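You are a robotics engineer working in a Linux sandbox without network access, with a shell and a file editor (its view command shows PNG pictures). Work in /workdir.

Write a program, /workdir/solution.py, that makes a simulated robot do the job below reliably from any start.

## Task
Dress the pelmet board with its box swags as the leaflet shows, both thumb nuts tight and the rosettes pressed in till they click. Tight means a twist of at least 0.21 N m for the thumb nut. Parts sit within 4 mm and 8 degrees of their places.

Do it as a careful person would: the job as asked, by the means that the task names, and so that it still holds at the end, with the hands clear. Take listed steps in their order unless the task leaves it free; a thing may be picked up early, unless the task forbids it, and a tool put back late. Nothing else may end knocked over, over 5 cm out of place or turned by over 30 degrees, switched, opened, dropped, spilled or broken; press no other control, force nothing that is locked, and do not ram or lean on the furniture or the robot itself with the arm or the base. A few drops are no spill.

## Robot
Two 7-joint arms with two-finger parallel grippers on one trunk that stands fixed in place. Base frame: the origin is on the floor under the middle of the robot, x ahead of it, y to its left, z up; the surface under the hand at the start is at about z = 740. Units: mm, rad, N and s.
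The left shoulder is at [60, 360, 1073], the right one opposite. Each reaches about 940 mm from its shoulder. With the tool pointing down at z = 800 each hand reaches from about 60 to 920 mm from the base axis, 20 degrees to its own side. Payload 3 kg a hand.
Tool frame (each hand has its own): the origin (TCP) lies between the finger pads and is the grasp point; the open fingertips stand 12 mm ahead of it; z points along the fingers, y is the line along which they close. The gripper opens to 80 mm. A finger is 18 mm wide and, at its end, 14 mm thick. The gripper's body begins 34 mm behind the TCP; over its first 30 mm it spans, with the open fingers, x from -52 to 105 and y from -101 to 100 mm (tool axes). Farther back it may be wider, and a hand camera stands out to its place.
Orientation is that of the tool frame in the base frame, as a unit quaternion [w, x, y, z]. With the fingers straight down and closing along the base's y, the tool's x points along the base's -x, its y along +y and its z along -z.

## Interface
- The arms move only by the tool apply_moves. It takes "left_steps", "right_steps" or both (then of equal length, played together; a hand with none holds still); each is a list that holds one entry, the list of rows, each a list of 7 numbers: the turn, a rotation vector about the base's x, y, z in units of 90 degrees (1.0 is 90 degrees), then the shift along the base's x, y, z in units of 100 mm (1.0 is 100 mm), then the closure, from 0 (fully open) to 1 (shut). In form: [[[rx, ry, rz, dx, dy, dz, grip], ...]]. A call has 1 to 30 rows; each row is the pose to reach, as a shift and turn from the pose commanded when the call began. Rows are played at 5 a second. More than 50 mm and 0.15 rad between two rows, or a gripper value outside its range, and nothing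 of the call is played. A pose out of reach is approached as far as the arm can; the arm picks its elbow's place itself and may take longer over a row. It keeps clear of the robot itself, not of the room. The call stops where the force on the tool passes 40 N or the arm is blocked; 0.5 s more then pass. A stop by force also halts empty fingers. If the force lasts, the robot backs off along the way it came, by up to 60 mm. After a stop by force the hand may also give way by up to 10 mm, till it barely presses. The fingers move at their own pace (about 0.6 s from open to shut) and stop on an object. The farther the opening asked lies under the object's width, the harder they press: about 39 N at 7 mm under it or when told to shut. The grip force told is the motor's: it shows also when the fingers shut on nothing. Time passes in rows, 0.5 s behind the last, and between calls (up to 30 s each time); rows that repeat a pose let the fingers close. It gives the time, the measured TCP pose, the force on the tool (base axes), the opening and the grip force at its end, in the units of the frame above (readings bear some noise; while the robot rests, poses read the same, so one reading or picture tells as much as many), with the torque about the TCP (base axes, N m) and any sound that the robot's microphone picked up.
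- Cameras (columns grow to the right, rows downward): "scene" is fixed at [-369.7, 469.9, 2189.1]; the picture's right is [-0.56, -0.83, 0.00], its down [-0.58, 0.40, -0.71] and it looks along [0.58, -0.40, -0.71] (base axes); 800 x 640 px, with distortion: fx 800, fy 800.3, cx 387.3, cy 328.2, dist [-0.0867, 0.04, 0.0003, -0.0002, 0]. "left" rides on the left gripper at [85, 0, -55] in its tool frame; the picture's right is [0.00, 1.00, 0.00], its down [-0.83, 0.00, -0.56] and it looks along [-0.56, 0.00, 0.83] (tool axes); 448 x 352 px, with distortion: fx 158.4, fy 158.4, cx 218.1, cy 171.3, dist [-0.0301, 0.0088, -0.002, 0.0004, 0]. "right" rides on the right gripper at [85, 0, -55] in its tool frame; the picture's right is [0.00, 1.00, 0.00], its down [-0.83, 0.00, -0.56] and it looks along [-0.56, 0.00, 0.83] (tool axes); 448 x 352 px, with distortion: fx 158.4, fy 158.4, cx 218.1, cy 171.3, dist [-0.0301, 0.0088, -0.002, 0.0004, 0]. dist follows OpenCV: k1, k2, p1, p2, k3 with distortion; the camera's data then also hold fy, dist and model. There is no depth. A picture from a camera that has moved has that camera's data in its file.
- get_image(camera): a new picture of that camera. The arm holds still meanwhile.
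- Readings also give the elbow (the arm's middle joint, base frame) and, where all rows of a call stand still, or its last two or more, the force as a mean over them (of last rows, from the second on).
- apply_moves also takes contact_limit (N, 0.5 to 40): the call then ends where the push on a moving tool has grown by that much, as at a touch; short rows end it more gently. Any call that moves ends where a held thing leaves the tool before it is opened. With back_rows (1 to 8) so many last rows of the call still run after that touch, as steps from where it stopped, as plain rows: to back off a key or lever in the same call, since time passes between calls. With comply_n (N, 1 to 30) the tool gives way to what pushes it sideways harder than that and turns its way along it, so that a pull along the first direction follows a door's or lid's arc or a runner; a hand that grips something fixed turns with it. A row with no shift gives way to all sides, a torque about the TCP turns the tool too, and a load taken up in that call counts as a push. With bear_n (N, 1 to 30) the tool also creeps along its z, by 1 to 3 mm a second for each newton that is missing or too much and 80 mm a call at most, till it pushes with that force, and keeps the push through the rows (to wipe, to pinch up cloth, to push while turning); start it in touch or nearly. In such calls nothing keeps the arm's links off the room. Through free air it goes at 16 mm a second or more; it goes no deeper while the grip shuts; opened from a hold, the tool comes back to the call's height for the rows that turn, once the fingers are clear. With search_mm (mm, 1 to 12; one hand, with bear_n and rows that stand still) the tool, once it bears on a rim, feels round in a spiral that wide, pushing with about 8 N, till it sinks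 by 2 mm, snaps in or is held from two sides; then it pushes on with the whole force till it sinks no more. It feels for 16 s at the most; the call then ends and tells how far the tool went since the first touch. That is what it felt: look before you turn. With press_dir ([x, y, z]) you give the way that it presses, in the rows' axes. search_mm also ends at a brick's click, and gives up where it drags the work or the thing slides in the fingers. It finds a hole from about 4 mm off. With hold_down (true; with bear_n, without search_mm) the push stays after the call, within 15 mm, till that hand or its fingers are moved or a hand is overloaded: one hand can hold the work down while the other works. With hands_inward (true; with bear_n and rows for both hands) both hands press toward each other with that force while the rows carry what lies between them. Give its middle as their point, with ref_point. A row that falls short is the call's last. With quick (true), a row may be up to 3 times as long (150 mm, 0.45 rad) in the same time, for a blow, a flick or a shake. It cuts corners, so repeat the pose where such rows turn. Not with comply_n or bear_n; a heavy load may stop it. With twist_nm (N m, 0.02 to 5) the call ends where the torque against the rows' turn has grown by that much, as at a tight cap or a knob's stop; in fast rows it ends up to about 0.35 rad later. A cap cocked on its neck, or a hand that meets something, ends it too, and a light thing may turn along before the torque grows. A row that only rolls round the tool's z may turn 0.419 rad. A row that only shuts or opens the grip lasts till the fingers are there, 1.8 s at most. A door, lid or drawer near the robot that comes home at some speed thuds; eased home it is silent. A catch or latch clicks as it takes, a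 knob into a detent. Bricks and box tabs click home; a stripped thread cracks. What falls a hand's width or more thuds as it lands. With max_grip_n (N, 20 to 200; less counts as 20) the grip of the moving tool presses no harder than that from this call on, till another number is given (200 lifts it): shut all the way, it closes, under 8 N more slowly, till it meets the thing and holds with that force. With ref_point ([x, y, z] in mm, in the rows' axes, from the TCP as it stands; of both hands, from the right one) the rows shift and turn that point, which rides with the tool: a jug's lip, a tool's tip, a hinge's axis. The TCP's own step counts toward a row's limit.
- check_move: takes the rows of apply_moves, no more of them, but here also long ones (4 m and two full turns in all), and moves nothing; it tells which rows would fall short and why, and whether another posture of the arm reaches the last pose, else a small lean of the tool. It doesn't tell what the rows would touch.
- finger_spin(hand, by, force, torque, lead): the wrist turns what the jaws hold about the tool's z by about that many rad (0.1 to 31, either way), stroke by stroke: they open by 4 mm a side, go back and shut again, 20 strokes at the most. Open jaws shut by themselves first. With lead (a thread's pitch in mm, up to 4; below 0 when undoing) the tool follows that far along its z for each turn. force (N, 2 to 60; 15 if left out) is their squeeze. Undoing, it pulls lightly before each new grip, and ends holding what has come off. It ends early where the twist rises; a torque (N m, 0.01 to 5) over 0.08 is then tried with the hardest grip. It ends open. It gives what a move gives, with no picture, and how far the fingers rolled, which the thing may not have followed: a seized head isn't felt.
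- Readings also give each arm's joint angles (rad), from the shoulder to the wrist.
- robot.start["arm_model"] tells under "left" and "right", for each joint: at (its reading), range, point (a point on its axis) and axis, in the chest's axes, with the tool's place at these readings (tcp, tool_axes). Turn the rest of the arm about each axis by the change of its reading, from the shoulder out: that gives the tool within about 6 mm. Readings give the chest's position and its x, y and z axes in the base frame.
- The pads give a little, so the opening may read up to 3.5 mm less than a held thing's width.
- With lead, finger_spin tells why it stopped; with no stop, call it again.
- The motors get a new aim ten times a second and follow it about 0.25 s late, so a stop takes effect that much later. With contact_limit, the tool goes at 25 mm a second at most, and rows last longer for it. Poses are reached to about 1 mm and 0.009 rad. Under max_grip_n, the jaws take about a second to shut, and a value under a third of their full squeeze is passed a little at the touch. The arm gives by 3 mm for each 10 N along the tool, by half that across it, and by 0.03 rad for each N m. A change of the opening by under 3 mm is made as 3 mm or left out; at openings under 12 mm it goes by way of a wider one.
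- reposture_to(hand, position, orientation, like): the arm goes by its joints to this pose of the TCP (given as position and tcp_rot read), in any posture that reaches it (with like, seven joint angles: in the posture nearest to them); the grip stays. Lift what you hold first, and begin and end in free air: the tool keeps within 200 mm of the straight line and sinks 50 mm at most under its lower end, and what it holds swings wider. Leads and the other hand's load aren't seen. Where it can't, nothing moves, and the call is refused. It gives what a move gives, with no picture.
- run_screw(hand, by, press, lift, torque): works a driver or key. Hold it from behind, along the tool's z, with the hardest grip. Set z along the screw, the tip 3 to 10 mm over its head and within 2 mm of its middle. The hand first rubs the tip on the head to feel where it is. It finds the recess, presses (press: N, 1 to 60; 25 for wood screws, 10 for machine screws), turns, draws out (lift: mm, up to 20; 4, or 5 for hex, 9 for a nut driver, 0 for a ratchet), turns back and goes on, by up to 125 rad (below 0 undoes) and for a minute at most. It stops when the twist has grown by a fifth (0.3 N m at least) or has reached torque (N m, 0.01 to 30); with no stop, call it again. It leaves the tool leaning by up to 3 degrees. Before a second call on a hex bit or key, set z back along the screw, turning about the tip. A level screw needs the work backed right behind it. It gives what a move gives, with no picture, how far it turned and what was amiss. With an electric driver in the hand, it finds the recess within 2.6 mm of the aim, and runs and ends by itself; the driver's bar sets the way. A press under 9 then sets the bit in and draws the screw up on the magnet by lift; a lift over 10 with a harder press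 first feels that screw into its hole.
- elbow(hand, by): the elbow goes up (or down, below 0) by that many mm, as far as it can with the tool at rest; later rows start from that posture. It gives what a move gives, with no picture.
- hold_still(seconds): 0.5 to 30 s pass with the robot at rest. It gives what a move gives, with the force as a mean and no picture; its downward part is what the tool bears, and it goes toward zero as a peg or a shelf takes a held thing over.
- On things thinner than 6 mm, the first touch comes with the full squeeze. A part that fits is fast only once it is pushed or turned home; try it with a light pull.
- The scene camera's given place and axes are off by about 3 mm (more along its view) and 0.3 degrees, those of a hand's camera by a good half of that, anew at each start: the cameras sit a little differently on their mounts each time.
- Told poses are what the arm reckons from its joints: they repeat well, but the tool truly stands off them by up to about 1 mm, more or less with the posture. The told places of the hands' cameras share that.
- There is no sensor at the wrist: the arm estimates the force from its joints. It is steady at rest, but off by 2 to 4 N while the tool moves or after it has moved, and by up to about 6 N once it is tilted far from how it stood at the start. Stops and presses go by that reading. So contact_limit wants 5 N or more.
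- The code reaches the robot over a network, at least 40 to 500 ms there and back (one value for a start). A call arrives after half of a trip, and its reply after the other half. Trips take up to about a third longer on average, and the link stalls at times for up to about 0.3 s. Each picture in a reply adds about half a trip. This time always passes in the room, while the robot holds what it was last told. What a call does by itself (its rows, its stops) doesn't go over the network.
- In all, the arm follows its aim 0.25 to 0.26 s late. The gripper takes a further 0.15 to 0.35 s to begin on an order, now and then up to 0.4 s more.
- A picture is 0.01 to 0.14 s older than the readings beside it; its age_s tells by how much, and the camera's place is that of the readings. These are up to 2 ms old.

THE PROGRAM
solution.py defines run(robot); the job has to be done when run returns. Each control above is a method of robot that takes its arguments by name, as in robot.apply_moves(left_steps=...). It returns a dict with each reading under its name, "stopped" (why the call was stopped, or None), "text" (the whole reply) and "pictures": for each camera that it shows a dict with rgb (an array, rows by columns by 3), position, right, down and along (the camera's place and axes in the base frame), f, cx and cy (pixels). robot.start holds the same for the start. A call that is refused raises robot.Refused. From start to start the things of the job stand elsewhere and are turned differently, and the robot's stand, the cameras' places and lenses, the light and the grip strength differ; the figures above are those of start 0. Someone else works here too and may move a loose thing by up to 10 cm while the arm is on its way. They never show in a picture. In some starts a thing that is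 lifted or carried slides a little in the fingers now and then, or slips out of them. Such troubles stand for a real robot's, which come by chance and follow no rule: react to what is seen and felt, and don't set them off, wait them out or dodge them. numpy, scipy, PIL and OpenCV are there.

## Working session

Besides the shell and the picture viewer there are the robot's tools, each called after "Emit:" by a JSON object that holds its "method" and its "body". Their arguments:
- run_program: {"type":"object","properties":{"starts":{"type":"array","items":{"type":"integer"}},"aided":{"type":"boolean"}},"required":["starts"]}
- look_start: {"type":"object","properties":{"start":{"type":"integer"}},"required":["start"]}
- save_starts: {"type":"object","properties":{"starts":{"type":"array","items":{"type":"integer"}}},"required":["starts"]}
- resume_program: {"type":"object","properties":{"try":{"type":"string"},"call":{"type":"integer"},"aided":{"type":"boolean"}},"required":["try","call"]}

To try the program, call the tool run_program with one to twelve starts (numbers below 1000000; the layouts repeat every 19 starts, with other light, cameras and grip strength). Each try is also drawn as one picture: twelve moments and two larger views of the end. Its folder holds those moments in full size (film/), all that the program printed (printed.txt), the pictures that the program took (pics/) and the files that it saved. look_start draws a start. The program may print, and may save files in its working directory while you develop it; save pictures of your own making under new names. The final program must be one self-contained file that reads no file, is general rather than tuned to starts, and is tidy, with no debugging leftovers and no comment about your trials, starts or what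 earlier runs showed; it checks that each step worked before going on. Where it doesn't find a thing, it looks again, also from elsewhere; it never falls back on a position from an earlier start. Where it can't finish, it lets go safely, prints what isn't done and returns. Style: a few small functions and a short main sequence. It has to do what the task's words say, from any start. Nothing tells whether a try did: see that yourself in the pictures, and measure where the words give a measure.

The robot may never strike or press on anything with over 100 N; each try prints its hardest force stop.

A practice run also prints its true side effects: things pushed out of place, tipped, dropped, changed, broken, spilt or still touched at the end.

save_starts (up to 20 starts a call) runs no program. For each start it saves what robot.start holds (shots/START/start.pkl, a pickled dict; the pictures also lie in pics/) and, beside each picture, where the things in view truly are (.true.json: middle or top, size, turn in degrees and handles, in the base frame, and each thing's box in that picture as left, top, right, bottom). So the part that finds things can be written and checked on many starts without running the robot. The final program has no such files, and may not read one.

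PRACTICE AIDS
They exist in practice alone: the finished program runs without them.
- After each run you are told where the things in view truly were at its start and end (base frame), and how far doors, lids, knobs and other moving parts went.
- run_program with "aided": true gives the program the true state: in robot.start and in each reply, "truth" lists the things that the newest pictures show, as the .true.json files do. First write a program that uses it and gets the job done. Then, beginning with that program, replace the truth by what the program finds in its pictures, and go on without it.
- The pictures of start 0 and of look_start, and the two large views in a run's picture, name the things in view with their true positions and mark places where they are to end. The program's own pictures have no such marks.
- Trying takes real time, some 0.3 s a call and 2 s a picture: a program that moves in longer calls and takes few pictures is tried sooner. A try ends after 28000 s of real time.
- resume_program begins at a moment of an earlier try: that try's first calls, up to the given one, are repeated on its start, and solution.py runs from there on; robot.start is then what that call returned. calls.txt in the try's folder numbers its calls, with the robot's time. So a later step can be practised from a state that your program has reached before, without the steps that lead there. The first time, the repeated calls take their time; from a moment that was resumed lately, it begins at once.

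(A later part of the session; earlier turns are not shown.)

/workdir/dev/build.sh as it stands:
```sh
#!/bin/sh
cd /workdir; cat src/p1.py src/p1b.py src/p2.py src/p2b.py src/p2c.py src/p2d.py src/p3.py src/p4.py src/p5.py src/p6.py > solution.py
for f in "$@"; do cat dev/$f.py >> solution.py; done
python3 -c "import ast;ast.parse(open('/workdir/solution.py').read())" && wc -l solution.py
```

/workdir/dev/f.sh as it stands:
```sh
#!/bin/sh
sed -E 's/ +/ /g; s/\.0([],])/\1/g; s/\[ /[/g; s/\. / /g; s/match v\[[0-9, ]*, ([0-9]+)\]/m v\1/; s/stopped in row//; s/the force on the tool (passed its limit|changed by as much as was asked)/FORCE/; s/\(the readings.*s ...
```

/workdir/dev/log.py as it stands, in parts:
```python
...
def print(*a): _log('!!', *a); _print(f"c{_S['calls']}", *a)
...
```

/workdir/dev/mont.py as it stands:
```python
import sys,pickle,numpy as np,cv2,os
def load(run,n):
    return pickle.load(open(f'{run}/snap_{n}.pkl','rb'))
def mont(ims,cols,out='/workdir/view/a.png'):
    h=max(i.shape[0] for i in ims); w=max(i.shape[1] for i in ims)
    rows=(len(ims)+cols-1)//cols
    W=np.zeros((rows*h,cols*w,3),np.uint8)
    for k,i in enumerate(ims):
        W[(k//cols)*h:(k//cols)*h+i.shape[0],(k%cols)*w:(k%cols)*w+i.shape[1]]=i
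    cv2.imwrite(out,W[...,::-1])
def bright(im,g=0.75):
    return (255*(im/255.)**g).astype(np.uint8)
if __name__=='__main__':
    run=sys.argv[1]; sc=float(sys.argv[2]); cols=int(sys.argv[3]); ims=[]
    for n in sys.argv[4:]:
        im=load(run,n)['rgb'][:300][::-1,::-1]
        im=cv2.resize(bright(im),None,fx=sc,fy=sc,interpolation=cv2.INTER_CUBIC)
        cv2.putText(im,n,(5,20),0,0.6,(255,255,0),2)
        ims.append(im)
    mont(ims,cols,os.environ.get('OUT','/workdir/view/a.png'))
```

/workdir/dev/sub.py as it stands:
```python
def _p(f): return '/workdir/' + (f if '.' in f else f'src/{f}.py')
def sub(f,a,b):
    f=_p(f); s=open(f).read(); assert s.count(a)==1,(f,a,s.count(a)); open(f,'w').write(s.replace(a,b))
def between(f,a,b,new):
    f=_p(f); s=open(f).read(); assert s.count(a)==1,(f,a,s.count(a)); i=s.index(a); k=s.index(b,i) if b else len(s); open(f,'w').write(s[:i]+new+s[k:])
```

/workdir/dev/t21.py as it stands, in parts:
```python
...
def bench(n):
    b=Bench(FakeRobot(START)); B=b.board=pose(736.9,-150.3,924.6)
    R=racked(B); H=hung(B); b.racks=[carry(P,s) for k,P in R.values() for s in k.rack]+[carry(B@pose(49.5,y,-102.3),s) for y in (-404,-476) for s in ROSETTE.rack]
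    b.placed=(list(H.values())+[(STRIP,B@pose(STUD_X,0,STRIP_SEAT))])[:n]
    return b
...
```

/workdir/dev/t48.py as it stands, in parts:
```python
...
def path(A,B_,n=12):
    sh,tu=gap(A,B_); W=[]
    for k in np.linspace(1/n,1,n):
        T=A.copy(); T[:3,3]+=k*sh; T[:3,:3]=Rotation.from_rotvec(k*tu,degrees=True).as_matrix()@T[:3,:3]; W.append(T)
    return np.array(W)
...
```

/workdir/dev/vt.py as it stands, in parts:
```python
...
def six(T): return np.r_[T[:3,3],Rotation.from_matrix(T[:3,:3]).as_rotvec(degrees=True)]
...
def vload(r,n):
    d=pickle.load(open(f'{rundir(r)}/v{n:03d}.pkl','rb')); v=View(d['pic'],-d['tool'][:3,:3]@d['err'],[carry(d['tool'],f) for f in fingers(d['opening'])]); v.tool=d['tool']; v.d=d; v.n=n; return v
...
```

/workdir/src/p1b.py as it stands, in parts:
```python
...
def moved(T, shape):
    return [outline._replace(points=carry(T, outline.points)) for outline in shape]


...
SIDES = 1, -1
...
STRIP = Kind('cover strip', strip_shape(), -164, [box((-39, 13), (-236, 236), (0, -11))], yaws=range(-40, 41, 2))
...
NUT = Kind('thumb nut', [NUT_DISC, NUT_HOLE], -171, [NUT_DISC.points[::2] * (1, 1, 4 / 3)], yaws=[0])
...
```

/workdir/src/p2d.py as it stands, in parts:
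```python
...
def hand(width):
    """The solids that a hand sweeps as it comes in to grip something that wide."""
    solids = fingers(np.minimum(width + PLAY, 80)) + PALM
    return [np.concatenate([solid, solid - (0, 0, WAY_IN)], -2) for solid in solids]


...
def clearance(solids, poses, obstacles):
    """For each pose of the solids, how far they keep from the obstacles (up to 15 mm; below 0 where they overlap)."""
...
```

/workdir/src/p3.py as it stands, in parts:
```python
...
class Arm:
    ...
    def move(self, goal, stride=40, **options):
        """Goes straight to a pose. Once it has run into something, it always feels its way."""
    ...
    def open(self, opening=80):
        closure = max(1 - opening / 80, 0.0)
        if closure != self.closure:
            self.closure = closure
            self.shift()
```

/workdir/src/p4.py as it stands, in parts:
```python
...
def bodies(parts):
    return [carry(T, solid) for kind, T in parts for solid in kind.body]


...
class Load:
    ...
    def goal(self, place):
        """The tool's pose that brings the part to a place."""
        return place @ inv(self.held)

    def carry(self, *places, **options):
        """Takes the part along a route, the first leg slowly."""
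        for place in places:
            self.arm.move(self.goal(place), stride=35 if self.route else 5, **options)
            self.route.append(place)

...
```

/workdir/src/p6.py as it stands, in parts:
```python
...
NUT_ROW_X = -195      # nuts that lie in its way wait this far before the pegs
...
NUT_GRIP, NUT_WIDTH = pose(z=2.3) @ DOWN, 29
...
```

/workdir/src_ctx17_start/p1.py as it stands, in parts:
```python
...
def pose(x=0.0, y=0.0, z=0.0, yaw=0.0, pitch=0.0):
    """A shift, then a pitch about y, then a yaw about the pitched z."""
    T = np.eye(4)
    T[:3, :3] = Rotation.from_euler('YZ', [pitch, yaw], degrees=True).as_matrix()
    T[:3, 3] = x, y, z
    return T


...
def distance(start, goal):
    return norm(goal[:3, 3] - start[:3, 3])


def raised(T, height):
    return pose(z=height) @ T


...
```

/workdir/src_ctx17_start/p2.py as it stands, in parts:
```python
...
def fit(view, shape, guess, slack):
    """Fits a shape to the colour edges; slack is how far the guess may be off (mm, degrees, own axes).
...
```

```bash
cd /workdir && awk '/== lay_strip/{p=1} p' runs/080_start253/log.txt | dev/f.sh 170 | head -90
```

```text
== lay_strip [] call 205
 c206 t423 r open/apply_ [-14.47 -202.56 58.66 -0.41 0.28 89.64] F [1.1, 0.2, -0.6] o 80.0 
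 c210 v44 search [-125.4 -0.5 0.1] [1 0.6 1 0.4 0.4] | [-125.4 -38.2 0.1] [0.8 0.1 0 0 0.1] | [-125.5 37.4 0.2] [0.8 0 0.1 0.1 0 ]
 c213 v45 search [-195.2 -124.6 0 ] [1 1.] | [-196.2 123.9 -0 ] [1 1.] | [-78.4 -137.9 -0 ] [0 0.4]
 c216 v46 home_in at [-124.34 -0.44 -163.59 -0 0 0.09] moved [1.03 0.04 1 -0.01 0 -0.04] [1 0 1 0 0.]
 c217 t448 r open/apply_ [-149.99 -60.77 -120.62 -0.02 0.28 90.05] F [0.2, 0.4, -0.4] o 69.8 
 c219 t453 r open/apply_ [-136.89 -60.58 -160.82 0.1 -0.1 90.21] F [0.3, -0.3, 0.4] o 51.9 
 c222 t458 r move/apply_ [-145.79 -60.4 6.78 0.1 0.02 90.13] F [0.7, 0, -0.5] o 0.0 row 5 (right hand): the held thing left the tool 
!!  5 (right hand): the held thing left the tool; 7 more tries
 c223 t460 r open/apply_ [-145.69 -60.1 6.78 0.1 0.15 90.13] F [0.8, -0.6, -0.5] o 60.8 
 c224 t461 r open/apply_ [-145.69 -60.1 6.78 0.1 0.15 90.13] F [0.9, -0.7, -0.6] o 80.0 
 c228 v47 search [-132.7 -0.8 5.6] [1 0.6 0.9 0.2 0.3] | [-136.2 35.8 5.6] [0.8 0 0.2 0.1 0.1] | [-138.5 58.9 5.6] [0.7 0.2 0 0 0 ]
 c231 v48 search [-195.5 124.4 -0 ] [1 1.] | [-195.5 -124.6 0 ] [1 1.] | [-143.4 -222.1 -0 ] [0.2 0.2]
 c234 v49 home_in at [-132.95 0.51 -163.38 -0.01 0 5.59] moved [-0.13 1.3 1.02 -0.01 0 -0.03] [0.98 0.4 1 0 0 ]
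 c235 t487 r open/apply_ [-151.98 -62.47 -120.52 0.23 0.02 95.56] F [1.3, -0.7, -0.6] o 69.8 
 c237 t492 r open/apply_ [-140.19 -60.69 -169.52 -0.28 -0.1 95.48] F [-1.1, -0.2, 0.9] o 52.3 
 c241 t501 r sink/apply_ [-137.79 -59.69 -169.32 0.1 0.02 89.56] F [-0.8, -1.2, 0.4] o 52.3 row 19 (right hand): touch 
 c242 t502 r open/apply_ [-137.79 -59.69 -169.32 0.1 0.02 89.56] F [-0.5, -1.2, 0.2] o 61.2 
 c244 t506 r open/apply_ [-138.19 -59.97 -139.12 0.23 0.15 89.56] F [-0.3, -0.3, -0.4] o 80.0 
 c248 v50 search [-125 -0.4 -0.5] [1 0.8 0.9 0.3 0.4] | [-125.4 -40.5 -0.5] [0.8 0.2 0 0 0.3] | [-124.7 36.9 -0.5] [0.8 0 0 0.1 0 ]
 c251 v51 search [-195.3 -125 0 ] [1 1.] | [-196.4 124 -0 ] [1 1.] | [-80 -155 -0.] [0.5 0 ]
 c254 v52 home_in at [-124.41 -0.05 -163.68 -0.01 0 -0.52] moved [0.56 0.39 0.7 -0 -0 -0.06] [1 0 1 0 0.]
 c255 t532 r open/apply_ [-150.49 -60.17 -120.92 0.23 -0.1 89.65] F [0.3, 0, 0.1] o 69.8 
 c257 t536 r open/apply_ [-138.39 -60.18 -160.12 -0.15 0.4 89.56] F [-0.1, -0.6, -0.3] o 51.9 
 c262 v53 measure at moved [0.95 -0.06 -0.22 0 -0.11 0.08] [1 0 0.95 0 0 ]
 c275 t561 r sink/apply_ [14.31 -59.64 45.19 0.36 -0.23 89.89] F [0.2, -0.5, 0] o 51.9 
 c276 v54 measure at moved [0.13 0.01 -0.08 0.02 -1.56 -0.03] [0.97 0 0.85 0 0 ]
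 c279 v55 measure at moved [-2.51 0.38 0.4 -0.15 -1.45 0.59] [0.55 0 0.15 0 0 ]
 c279 v55 measure at moved [-0.45 0.07 -0.19 -0.03 0.03 0.18] [0.16 0 0.15 0 0 ]
 c279 v55 measure at moved [-0.55 0.41 0.86 -0.16 -1.63 0.53] [0.57 0 0.05 0 0 ]
 c279 v55 measure at moved [0.22 -0.44 -1.16 0.15 -1.42 0.42] [0.53 0 0.1 0 0 ]
 c279 v55 measure at moved [0.01 -0.42 1.6 0.23 0.07 -0.03] [0.46 0.05 0.05 0 0 ]
 c279 v55 measure at moved [-0.37 -0.08 -0.18 0.02 0.68 -0.09] [0.28 0 0.25 0 0 ]
 c279 v55 measure at moved [-1.13 0.28 0.6 -0.1 1.53 -0.46] [0.5 0 0.2 0 0 ]
 c279 v55 measure at moved [0.04 0.32 0.56 -0.08 -1.25 0.68] [0.57 0 0.5 0 0 ]
 c279 v55 measure at moved [0.31 0.14 -0.15 -0.05 0.41 0.29] [0.04 0 0.2 0 0 ]
 c279 v55 measure at moved [0.27 -0 -0.01 0 0.29 -0.11] [0.12 0 0 0 0 ]
 c279 v55 measure at moved [-0.1 0.01 0 -0 -0.29 0.08] [0.17 0 0.05 0 0 ]
!! the cover strip is no longer as it was gripped; 6 more tries
 c282 t571 r move/apply_ [-149.69 -60.13 -37.52 -1.18 2.59 92.79] F [0.8, 0.3, -0.1] o 16.8 row 5 (right hand): the held thing left the tool 
 c283 t573 r open/apply_ [-149.69 -60.13 -37.52 -1.18 2.59 92.79] F [0.7, 0.1, -0.8] o 79.6 
 c287 v56 search [-127 126.5 -23.5] [0.9 0.5 0.3 0.2 0.4] | [-109.8 166 -23.4] [0.8 0 0 0.2 0 ] | [-144.7 85.9 -23.5] [0.8 0 0 0.1 0 ]
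 c290 v57 search [-196.4 123.8 -0 ] [1 1.] | [-195.2 -124.8 0 ] [0.9 1 ] | [-82.8 -138 -0 ] [0.1 0.4]
 c293 v58 home_in at [-196.23 124.17 -170.67 0 0 -20.12] moved [0.01 0.43 0.2 -0 0 -0.12] [0.95 1 ]
 c294 t597 r open/apply_ [-196.25 123.69 -122.82 0.2 -0.01 -20.1 ] F [0.4, -0.7, -0.2] o 46.4 
 c296 t601 r open/apply_ [-196.55 124.26 -168.92 -0.14 0.22 -20.1 ] F [-0.2, 1, 1] o 28.5 
 c300 t608 r sink/apply_ [-195.84 1.97 -152.55 0.08 0.11 -0.06] F [-0.1, -0.2, 0.2] o 27.3 row 4 (right hand): touch 
 c301 t609 r open/apply_ [-195.74 1.97 -152.55 0.08 0.11 -0.06] F [0.4, 0, -0.2] o 38.2 
 c303 t612 r open/apply_ [-195.14 2.49 -122.55 0.08 0.11 -0.06] F [0.5, -1.2, -1.2] o 80.0 
 c307 v59 search [-195.3 -124.6 -0 ] [0.9 1 ] | [-194.8 1.3 -0 ] [0.2 1 ]
 c310 v60 search [-195.4 -124.9 0 ] [1 1.] | [-194.2 -4 0 ] [0.3 1 ] | [-141.4 406.8 -0 ] [0.2 0.2]
 c313 v61 search [-195.4 -124.8 0 ] [1 1.] | [-194.5 6.3 -0 ] [0.3 1 ] | [-142.5 -410.5 0 ] [0 0.6]
 c316 v62 search [-195.5 -124.8 0 ] [1 1.] | [-198.2 1.2 -0 ] [0 1.] | [-24.7 -244.8 -0 ] [0.3 0.5]
 c319 v63 home_in at [-125.64 128.23 -164.2 0.01 0 -25.2 ] moved [0.56 2.08 0.11 0.01 0 -1.69] [0.57 0.85 0.8 0.2 0 ]
 TIGHT c323 draw_forward/free_strip 0 at [-107 128 -155.]
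 c329 v64 search [-137.8 130.5 -12.3] [0.9 0.9 0.4 0.2 0.4] | [-145.4 95.8 -12.3] [0.8 0 0.4 0 0 ] | [-150.4 72.1 -12.2] [0.8 0 0.2 0 0.1]
 c332 v65 search [-195.3 -124.6 -0 ] [1 1.] | [-178.4 -7.3 0 ] [0.4 1 ]
 c335 v66 search [-195.7 -125 0 ] [1 1.] | [-177.6 -11.8 0 ] [0.5 1 ] | [-141.1 349.1 0 ] [0.5 0 ]
!! the thumb nut lies out of reach; 5 more tries
 c338 v67 search [-137.9 130.8 -12.3] [0.9 0.8 0.2 0.2 0.4] | [-145.2 97.2 -12.3] [0.8 0 0.4 0 0 ] | [-132.8 154.1 -12.2] [0.8 0 0 0 0.1]
 c341 v68 search [-195.2 -124.8 0 ] [0.9 1 ] | [-178 -7.4 -0 ] [0.4 1 ] | [-77.1 -137.5 -0 ] [0.2 0.4]
 c344 v69 search [-195.6 -125.1 0 ] [1 1.] | [-177.6 -12.3 0 ] [0.5 0.8] | [-141.5 348.5 -0 ] [0.4 0 ]
!! the thumb nut lies out of reach; 4 more tries
 c347 v70 search [-137.6 130.2 -12.2] [0.9 0.8 0.4 0.2 0.4] | [-145.3 94.9 -12.2] [0.8 0.1 0.4 0 0.1] | [-132.3 155 -12.2] [0.8 0 0.4 0 0.1]
 c350 v71 search [-195.2 -124.5 0 ] [0.9 1 ] | [-178.1 -7.1 -0 ] [0.3 1 ] | [-157.3 -4.9 0 ] [0.2 0.4]
 c353 v72 search [-195.5 -124.8 0 ] [1 1.] | [-177.8 -11.8 0 ] [0.4 1 ] | [-142.3 347.7 -0 ] [0.5 0.2]
 c356 v73 search [-195.7 -124.7 0 ] [1 1.] | [-178.7 -2.1 -0 ] [0.4 1 ] | [-139.9 -349.7 0 ] [0.4 0 ]
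 c359 v74 search [-195.4 -124.6 0 ] [1 1.] | [-181.5 -7.3 0 ] [0 1.] | [-24 -244.3 -0 ] [0.3 0.6]
 c362 v75 home_in at [-137.07 130.49 -163.68 0.01 -0 -12.87] moved [0.49 0.39 0.64 0 0 -0.65] [0.72 0.6 0.15 0 0 ]
 c363 t704 r open/apply_ [-175.01 76.91 -120.89 -0.03 0.14 77.96] F [1, 0.1, -0.7] o 69.8 
 c365 t709 r open/apply_ [-162.8 74.59 -169.59 0.22 -0.35 77.07] F [0.1, -0.4, -0.5] o 51.9 
 TIGHT c366 carry/level_strip -4 at [-138 -30 -152.]
 c369 t718 r sink/apply_ [-138.11 -29.89 -166.23 0.1 -0.23 90.05] F [0.5, 1.1, -2.2] o 51.9 row 17 (right hand): touch 
 c370 t720 r open/apply_ [-138.11 -29.99 -166.63 -0.02 -0.1 90.05] F [0.6, 1, -0.2] o 60.8 
 TIGHT c370 let_go/set_down -3 at [-138 -30 -167.]
 c372 t723 r open/apply_ [-138.21 -30.17 -136.23 -0.02 -0.1 90.05] F [-1, -0.6, -1.5] o 80.0 
 TIGHT c372 rise/travel -2 at [-138 -30 -136.]
 c376 v76 search [-125.1 27.3 0 ] [1 0.8 1 0.4 0.4] | [-125 -11 0.] [0.8 0 0.4 0 0.1] | [-125 65.4 0.1] [0.8 0 0 0.1 0.1]
 c379 v77 search [-195.1 -124.6 0 ] [1 1.] | [-130.9 -120.7 0 ] [0.7 1 ] | [-149.5 -110.4 0 ] [0.2 0.4]
!! the thumb nut lies out of reach; 3 more tries
 c382 v78 search [-125.1 27.2 -0 ] [1 0.9 1 0.4 0.4] | [-125 -11.7 -0 ] [0.8 0 0.4 0 0.1] | [-125.1 65.5 0 ] [0.8 0 0.1 0.1 0 ]
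 c385 v79 search [-195.3 -124.7 0 ] [1 1.] | [-131.3 -120.7 -0 ] [0.9 1 ]
!! the thumb nut lies out of reach; 2 more tries
 c388 v80 search [-125.1 27.2 0 ] [1 0.9 1 0.2 0.4] | [-125.2 1 0 ] [0.8 0.2 0.4 0 0 ] | [-125.2 64.7 0.1] [0.8 0 0 0.1 0 ]
 c391 v81 search [-195.3 -124.4 0 ] [1 1.] | [-131 -120.5 -0 ] [0.8 1 ] | [-124.9 -100.8 0 ] [0.4 0.4]
!! the thumb nut lies out of reach; 1 more tries
 c394 v82 search [-124.9 27.2 0 ] [1 0.6 1 0.3 0.4] | [-125 2.3 -0 ] [0.8 0 0.3 0 0 ] | [-125 64.5 0 ] [0.8 0 0.2 0.1 0 ]
 c397 v83 search [-131.7 -121.1 -0 ] [0.9 1 ] | [-195.5 -124.8 0 ] [0.9 1 ] | [-152.9 -108.3 0 ] [0.2 0 ]
!! the thumb nut lies out of reach; 0 more tries
!! Gave up: the thumb nut lies out of reach Not done: the cover strip, the right thumb nut, tightening it, the left thumb nut, tightening it, the left rosette, pressing i
```

View /workdir/runs/080_start253/film.png

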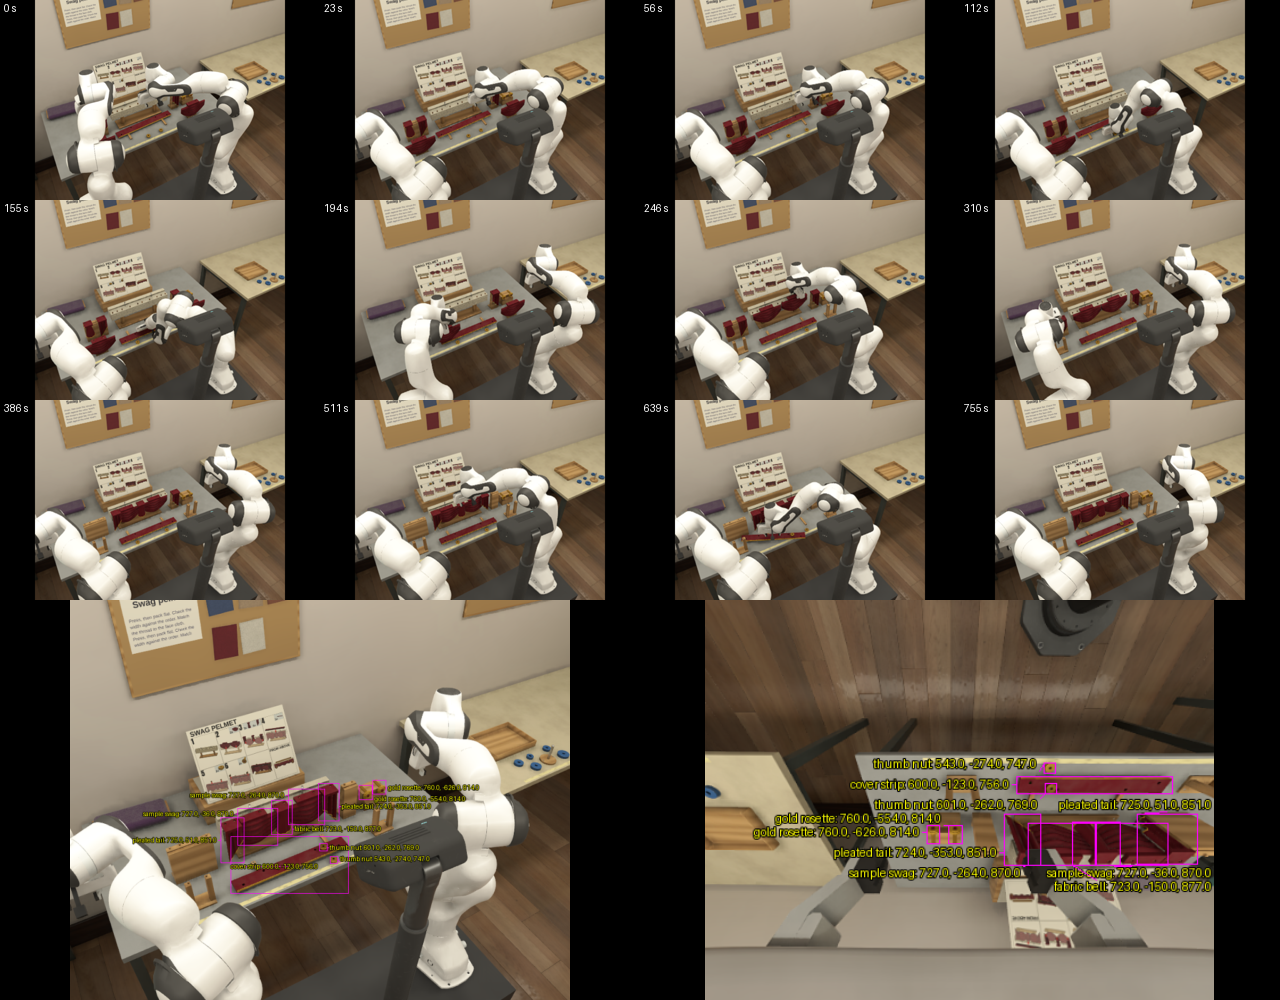

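```bash
cd /workdir && cat dev/t30.py && python3 dev/t30.py 080_start253 53,54,55,56,57,59 && sed -n '/^ *26[0-9]\|^ *27[0-9]\|^ *28[0-3]/p' runs/080_start253/calls.txt | cut -c1-200 | head -30
```

```text
from vt import *
r=sys.argv[1]; ims=[]
for n in map(int,sys.argv[2].split(',')):
    v=vload(r,n); im=(np.clip(v.rgb/1.7,0,1)**0.8*255).astype(np.uint8)[:300][::-1,::-1].copy(); cv2.putText(im,f'v{n}',(4,14),0,0.5,(255,255,0),1); ims.append(im)
grid(ims,min(3,len(ims)),'a')
260 541.8 s apply_moves
261 543.6 s apply_moves
262 543.8 s get_image
263 545.7 s apply_moves
264 547.0 s apply_moves
265 548.1 s apply_moves
266 549.3 s apply_moves
267 550.4 s apply_moves
268 551.5 s apply_moves
269 552.7 s apply_moves
270 553.8 s apply_moves
271 554.9 s apply_moves
272 556.0 s apply_moves
273 557.1 s apply_moves
274 558.3 s apply_moves
275 561.2 s apply_moves
276 561.4 s get_image
277 563.3 s apply_moves
278 564.7 s apply_moves
279 564.9 s get_image
280 566.5 s apply_moves
281 569.2 s apply_moves
282 570.9 s apply_moves
283 572.6 s apply_moves
```

View /workdir/view/a.png

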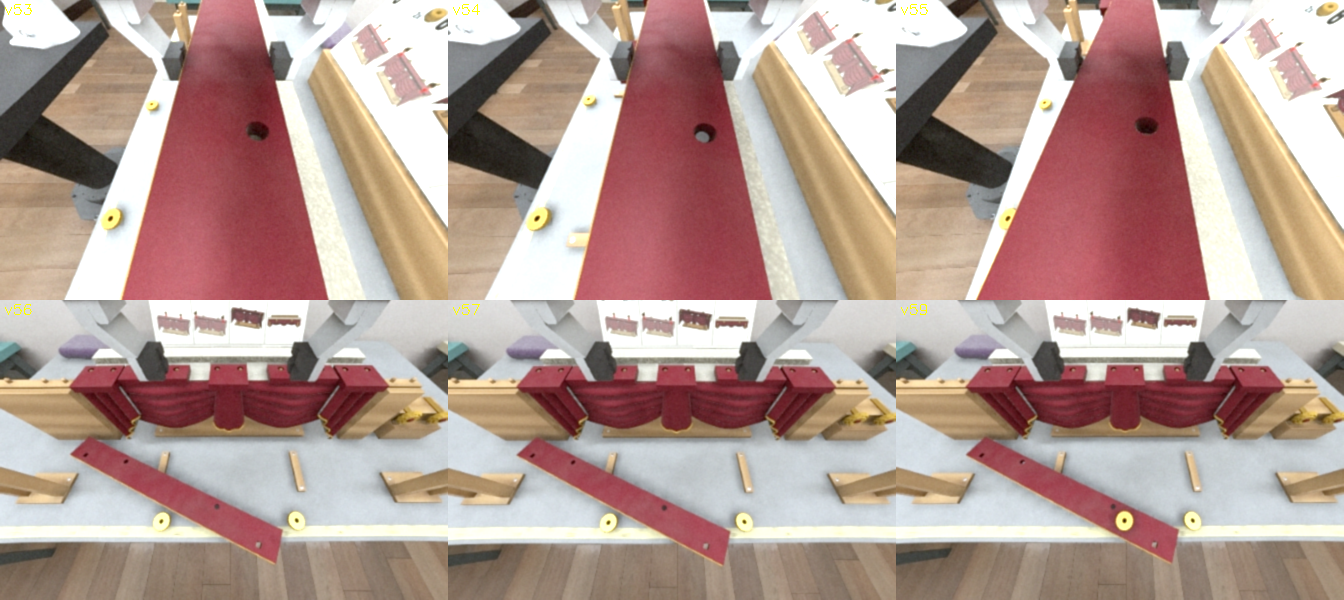

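```bash
cd /workdir && sed -n 1,60p dev/vt.py && cat > dev/t60.py <<'EOF'
from vt import *
import pickle
r='080_start253'
held=pickle.load(open(f'/workdir/runs/{r}/held.pkl','rb'))
for n,name,arm,H,op in held:
    if n in (53,54,55):
        d=pickle.load(open(f'/workdir/runs/{r}/v{n:03d}.pkl','rb')); v=vload(r,n); tool=d['tool']
        if n==53: H0=H
        shape=moved(H0,STRIP.shape); fits=[]
        for p in range(-30,31,3):
            for x in (-10,-5,0,5,10):
                for z in (-5,0,5):
                    fits.append(fit(v,shape,tool@pose(x,0,z,pitch=p),(4,1,3,3,4,2)))
        fits.sort(key=lambda f:-f.shares.sum())
        print(n,op,six(inv(d['board'])@tool).round(1))
        for f in fits[:3]:
            P=inv(d['board'])@f.pose@H0
            print('  ',six(inv(tool)@f.pose).round(1),f.shares.round(2),'holes',carry(P,[(0,110,0),(0,-110,0)]).round(1).tolist())
EOF
cd dev && python3 t60.py
```

```text
import sys,pickle,glob,numpy as np,cv2
np.set_printoptions(suppress=True,precision=2,linewidth=170)
sys.path.insert(0,'/workdir/dev')
from mont import mont,load,bright
src=''.join(open(f'/workdir/src/{n}.py').read() for n in ('p1','p1b','p2','p2b','p2c','p2d') if glob.glob(f'/workdir/src/{n}.py'))
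exec(src)
def tcp(state,h):
    T=pose(*state[h+'_position']); q=state[h+'_tcp_rot']; T[:3,:3]=Rotation.from_quat([*q[1:],q[0]]).as_matrix(); return T
def six(T): return np.r_[T[:3,3],Rotation.from_matrix(T[:3,:3]).as_rotvec(degrees=True)]
def overlay(view,items,sc=3,crop=True,pad=25,lab='',chan=None,size=None):
    im=(np.clip(view.rgb/1.7,0,1)**0.8*255).astype(np.uint8)
    if chan is not None:
        c=view.rgb@np.array(COLOURS[chan]); im=np.repeat(np.clip(128+c*200,0,255).astype(np.uint8)[...,None],3,2)
    pts=[]
    for shape,T in items:
        for o in shape:
            p,n,off,c=edges(view,o,T,2.5); px=view.project(carry(T,p)); pts.append(np.c_[px,(c>0.03)&(abs(off)<1)])
    pts=np.vstack(pts) if pts else np.zeros((0,3))
    x0,y0,x1,y1=0,0,448,300
    if crop and len(pts):
        x0,y0=np.maximum(pts[:,:2].min(0)-pad,0).astype(int); x1,y1=np.minimum(pts[:,:2].max(0)+pad,(448,300)).astype(int)
    if size: sc=min(size[0]/(x1-x0),size[1]/(y1-y0))
    im=cv2.resize(im[y0:y1,x0:x1],None,fx=sc,fy=sc,interpolation=cv2.INTER_CUBIC)
    for u,v,ok in pts:
        cv2.circle(im,(int(round(((u-x0+.5)*sc-.5)*16)),int(round(((v-y0+.5)*sc-.5)*16))),18,(0,255,0) if ok else (0,160,255),-1,cv2.LINE_AA,4)
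    im=im[::-1,::-1].copy(); cv2.putText(im,lab,(4,14),0,0.45,(255,255,0),1)
    return im
def start(n): return pickle.load(open(f'/workdir/shots/{n}/start.pkl','rb'))

def rundir(r):
    g=glob.glob(f'/workdir/runs/{r}') or glob.glob(f'/workdir/runs/{r}_*'); return g[0]
def vload(r,n):
    d=pickle.load(open(f'{rundir(r)}/v{n:03d}.pkl','rb')); v=View(d['pic'],-d['tool'][:3,:3]@d['err'],[carry(d['tool'],f) for f in fingers(d['opening'])]); v.tool=d['tool']; v.d=d; v.n=n; return v
def fits_of(r): return [(n,who,[Outline(*o) for o in sh],g,sl,p) for n,who,sh,g,sl,p in pickle.load(open(f'{rundir(r)}/fits.pkl','rb'))]
def grid(ims,cols,name):
    h=max(i.shape[0] for i in ims); w=max(i.shape[1] for i in ims); rows=(len(ims)+cols-1)//cols
    out=np.zeros((rows*h,cols*w,3),np.uint8)
    for k,i in enumerate(ims): out[k//cols*h:k//cols*h+i.shape[0],k%cols*w:k%cols*w+i.shape[1]]=i
    cv2.imwrite(f'/workdir/view/{name}.png',out[...,::-1])
def show(r,ns,name='a',cols=2,size=(700,480),crop=True,chan=None,first=True):
    F=fits_of(r); ims=[]
    for n in ns:
        v=vload(r,n); items=[];seen=set()
        for m,who,sh,g,sl,p in F:
            if m==n and not (first and who in seen): items.append((sh,p)); seen.add(who)
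        ims.append(overlay(v,items,crop=crop and bool(items),lab=f'{r} v{n}',size=size,chan=chan))
    grid(ims,cols,name)
def raw(r,n,sc=1.7,box=None):
    v=vload(r,n); im=(np.clip(v.rgb/1.7,0,1)**0.8*255).astype(np.uint8)[:290][::-1,::-1]
    if box: im=im[box[1]:box[3],box[0]:box[2]]
    im=cv2.resize(im,None,fx=sc,fy=sc,interpolation=cv2.INTER_CUBIC).copy(); cv2.putText(im,f'{r} v{n}',(4,14),0,0.45,(255,255,0),1); return im
53 51.9 [  -4.3  -59.4   66.5 -127.   127.4   -0.2]
   [ 1.  -0.  -0.4  0.2 -0.2  0.1] [1. 0. 1. 0. 0.] holes [[9.4, 109.9, 64.2], [8.5, -110.1, 63.5]]
   [ 1.  -0.  -0.4  0.2 -0.2  0.1] [0.97 0.   1.   0.   0.  ] holes [[9.4, 109.9, 64.2], [8.5, -110.1, 63.5]]
   [ 0.9 -0.  -0.2  0.1 -0.1  0.1] [0.97 0.   1.   0.   0.  ] holes [[9.5, 109.9, 63.6], [8.5, -110.0, 63.4]]
54 51.9 [  14.7  -59.4   45.1 -126.9  127.3    0.5]
   [ 1.2  0.1 -0.3  0.4 -1.7  0.1] [0.97 0.   0.9  0.   0.  ] holes [[28.3, 109.7, 48.3], [27.4, -110.1, 40.4]]
   [ 0.8  0.  -0.3  0.3 -1.7  0. ] [0.97 0.   0.85 0.   0.  ] holes [[28.3, 110.1, 48.3], [27.5, -109.7, 40.4]]
   [ 1.1  0.1 -0.2  0.5 -1.6  0.1] [0.97 0.   0.85 0.   0.  ] holes [[28.3, 109.8, 48.0], [27.4, -110.1, 40.4]]
55 52.6 [  -3.6  -58.4   66.8  124.6 -128.4    2. ]
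   [-0.9 -0.   2.1  1.   4.8  3.6] [0.94 0.   0.9  0.   0.  ] holes [[25.4, 109.4, 42.8], [4.7, -108.3, 67.4]]
   [-2.   0.5  0.1 -0.   0.4  2. ] [0.57 0.   0.8  0.   0.  ] holes [[19.9, 112.6, 57.4], [5.7, -106.8, 65.2]]
   [-2.3 -0.3  2.8  1.1  3.1  3. ] [0.65 0.   0.7  0.   0.  ] holes [[23.8, 111.7, 47.1], [5.7, -106.8, 65.0]]
```

```bash
cd /workdir && cat > /tmp/e2.py <<'EOF'
import sys; sys.path.insert(0,'/workdir/dev')
from sub import sub
sub('p4', """            arm.move(raised(self.goal(seat), engage + 12), stride=5)
            arm.move(self.goal(self.route[-1]), stride=15)
""", """            arm.move(raised(self.goal(seat), engage + 12), stride=5)
            if self.kind is not STRIP:    # one of its holes may still be on a stud
                arm.move(self.goal(self.route[-1]), stride=15)
""")
sub('p6', """        places = [bench.board @ pose(NUT_ROW_X, strip_y + 125 * side, NUT.rest) for side in SIDES]
        place = min(places, key=lambda T: distance(T, nut) + 1000 * any(distance(T, other) < 60 for _, other in near))
""", """        places = bench.board @ [pose(NUT_ROW_X, strip_y + 125 * side, NUT.rest) for side in SIDES]
        room = clearance(hand(NUT_WIDTH), places @ NUT_GRIP, bodies(near)).clip(None, 8)
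        place = places[np.argmin([distance(T, nut) for T in places] - 100 * room)]
""")
EOF
python3 /tmp/e2.py && for f in runs/0{43,57,70,73,80}_start*/log.txt; do awk '/== lay_strip/{p=1} /== set_nut/{p=0} p' $f | grep -c "sink/" ; done | sort | uniq -c; cat runs/080_start2{48,49,50,51,52,54,55,56,57,58,81}/log.txt | awk '/== lay_strip/{p=1} /== set_nut/{p=0} p' | grep -E "measure|sink/" | dev/f.sh 130 | head -48
```

```text
      9 0
     44 2
      4 3
      3 4
 c202 v42 measure at moved [0.12 -0.06 0.27 0.03 5.48 -0.05] [1 0 0.85 0 0 ]
 c207 t407 r sink/apply_ [14.27 -59.84 44.91 4.45 -4.58 89.82] F [-1.1, 1.6, -0.3] o 51.7 
 c208 v43 measure at moved [-0.04 -0.03 0.17 0.09 0.17 0.03] [0.95 0 1 0 0 ]
 c209 t412 r sink/apply_ [14.17 -59.84 28.01 4.2 -4.33 89.83] F [0.3, 1.5, 1.4] o 51.7 
 c199 v42 measure at moved [0.15 0.06 -0.17 -0.02 -0.05 -0.07] [0.97 0 0.9 0 0 ]
 c212 t406 r sink/apply_ [13.88 -60.67 44.39 -0.14 0.39 89.65] F [0.9, 1.3, -0.5] o 51.5 
 c213 v43 measure at moved [-0.08 0.07 -0.14 0.04 -0.1 -0.04] [1 0 1 0 0.]
 c214 t411 r sink/apply_ [14.38 -60.68 27.19 -0.14 0.14 89.65] F [-0.3, 1.6, 0.1] o 51.5 
 c189 v42 measure at moved [-0.31 0.17 0.16 -0.03 -0.12 -0.27] [0.97 0 0.85 0 0 ]
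 c202 t388 r sink/apply_ [14.9 -60.42 44.45 0.15 -0.02 89.61] F [0.4, -1.5, -3] o 51.4 
 c203 v43 measure at moved [-0.02 0.02 -0.03 -0.03 -0.01 -0.03] [0.97 0 0.85 0 0 ]
 c204 t392 r sink/apply_ [15 -60.31 27.15 0.03 0.1 89.61] F [0.8, 0, -0.2] o 51.4 
 c212 v42 measure at moved [-0.07 0.07 -0.09 -0.01 -0.08 -0.07] [0.97 0 0.85 0 0 ]
 c225 t439 r sink/apply_ [13.53 -60 44.88 -0.1 0.1 89.66] F [0.2, 0.2, 1.5] o 51.8 
 c226 v43 measure at moved [-0.18 0.04 -0.12 -0 -0.11 -0.05] [0.97 0 0.95 0 0 ]
 c227 t444 r sink/apply_ [13.83 -59.89 27.48 -0.23 0.23 89.66] F [1.3, -1.1, 3.5] o 51.8 
 c202 v42 measure at moved [0.24 0.01 0.11 0.05 0.26 0.21] [0.97 0 0.95 0 0 ]
 c213 t401 r sink/apply_ [14.4 -60.98 43.87 0.12 -0.12 90.17] F [2.2, -0.3, -0.1] o 51.5 
 c214 v43 measure at moved [-0.2 -0.01 -0.07 0.02 -0.05 -0.03] [0.97 0 0.95 0 0 ]
 c215 t406 r sink/apply_ [14.5 -60.68 26.87 -0.01 0.01 90.34] F [2.5, -0.5, -1.3] o 51.5 
 c194 v42 measure at moved [-0.12 0.02 0.05 -0.01 0.24 0.03] [0.97 0 0.9 0 0 ]
 c198 t415 r sink/apply_ [14.04 -60.57 45.06 0.4 -0.02 90.02] F [-0.1, 0.3, -0.6] o 51.4 
 c199 v43 measure at moved [-0.22 0.05 -0.19 0.01 0.07 -0.04] [0.94 0 1 0 0 ]
 c200 t420 r sink/apply_ [14.14 -60.76 27.36 0.15 -0.02 90.02] F [0.6, -1, 1.5] o 51.4 
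 c222 v42 measure at moved [0.15 -0.16 -0.02 0.13 -0.09 -0.17] [0.97 0 0.9 0 0 ]
 c229 t424 r sink/apply_ [13.74 -60.15 44.27 0.27 0.12 89.84] F [1.6, 0.1, -0.8] o 51.8 
 c230 v43 measure at moved [-0.17 -0.01 -0.09 0.02 0.04 -0.01] [1 0 0.85 0 0 ]
 c231 t428 r sink/apply_ [13.74 -60.24 26.77 0.14 -0.14 89.92] F [-0.7, 0.5, 1.2] o 51.8 
 c208 v42 measure at moved [-0.3 0.04 0.07 -0 0.03 0.06] [0.97 0 0.9 0 0 ]
 c211 t437 r sink/apply_ [14.24 -60.42 43.82 0.27 -0.14 90.05] F [-0.5, -0.2, -1.5] o 51.8 
 c212 v43 measure at moved [-0.1 0.01 -0.12 -0.01 -0.08 -0.02] [0.91 0 1 0 0 ]
 c213 t442 r sink/apply_ [14.54 -60.31 27.42 0.14 0.11 90.05] F [1, -0.4, 0.5] o 51.8 
 c199 v42 measure at moved [0.17 -0.01 -0.35 -0.01 0.3 0.01] [0.97 0 0.85 0 0 ]
 c211 t446 r sink/apply_ [14.67 -59.22 44.8 0.25 -0.13 90.18] F [-1.7, 0, -1.2] o 51.4 
 c212 v43 measure at moved [-0.07 0.03 -0.11 0.03 -0.06 -0.04] [0.97 0 0.95 0 0 ]
 c213 t451 r sink/apply_ [14.97 -59.62 27.1 -0 -0.13 90.18] F [-1.2, 0.9, 1.3] o 51.4 
 c352 t829 r sink/apply_ [-195.38 -165.26 -160.68 -0.14 -0 0.14] F [0.4, 0.4, 1.2] o 27.3 row 12 (right hand): touch 
 c369 t868 r sink/apply_ [-137.98 -88.89 -166.72 -0.15 -0.11 90.21] F [1.3, -0.3, 1.6] o 52.5 row 17 (right hand): touch 
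 c390 v78 measure at moved [0.1 -0.06 -0.32 0.06 0.04 0.15] [0.97 0 1 0 0 ]
 c393 t915 r sink/apply_ [14.13 -59.21 44.37 0.23 0.15 90.21] F [-0.2, 2.3, -1.8] o 51.6 
 c394 v79 measure at moved [0.07 0.03 -0.13 0.03 -0.12 -0.02] [0.97 0 0.95 0 0 ]
 c395 t920 r sink/apply_ [14.73 -58.82 26.57 0.1 0.28 90.21] F [1, 1.6, -1.1] o 51.6 
 c201 v42 measure at moved [0.31 0.06 -0.67 -0.03 0.57 0.31] [1 0 1 0 0.]
 c204 t376 r sink/apply_ [14.03 -59.2 44.6 0.57 -0.35 90.35] F [-1.5, -0.3, -1.4] o 51.8 
 c205 v43 measure at moved [-0.02 0.02 -0.14 0.03 0.12 -0.02] [0.97 0 0.95 0 0 ]
 c206 t381 r sink/apply_ [14.46 -59.19 27.5 0.68 -0.3 90.25] F [-0.1, 0.4, 2.7] o 51.8 
```

```bash
cd /workdir && dev/build.sh log
```

```text
1670 solution.py
```

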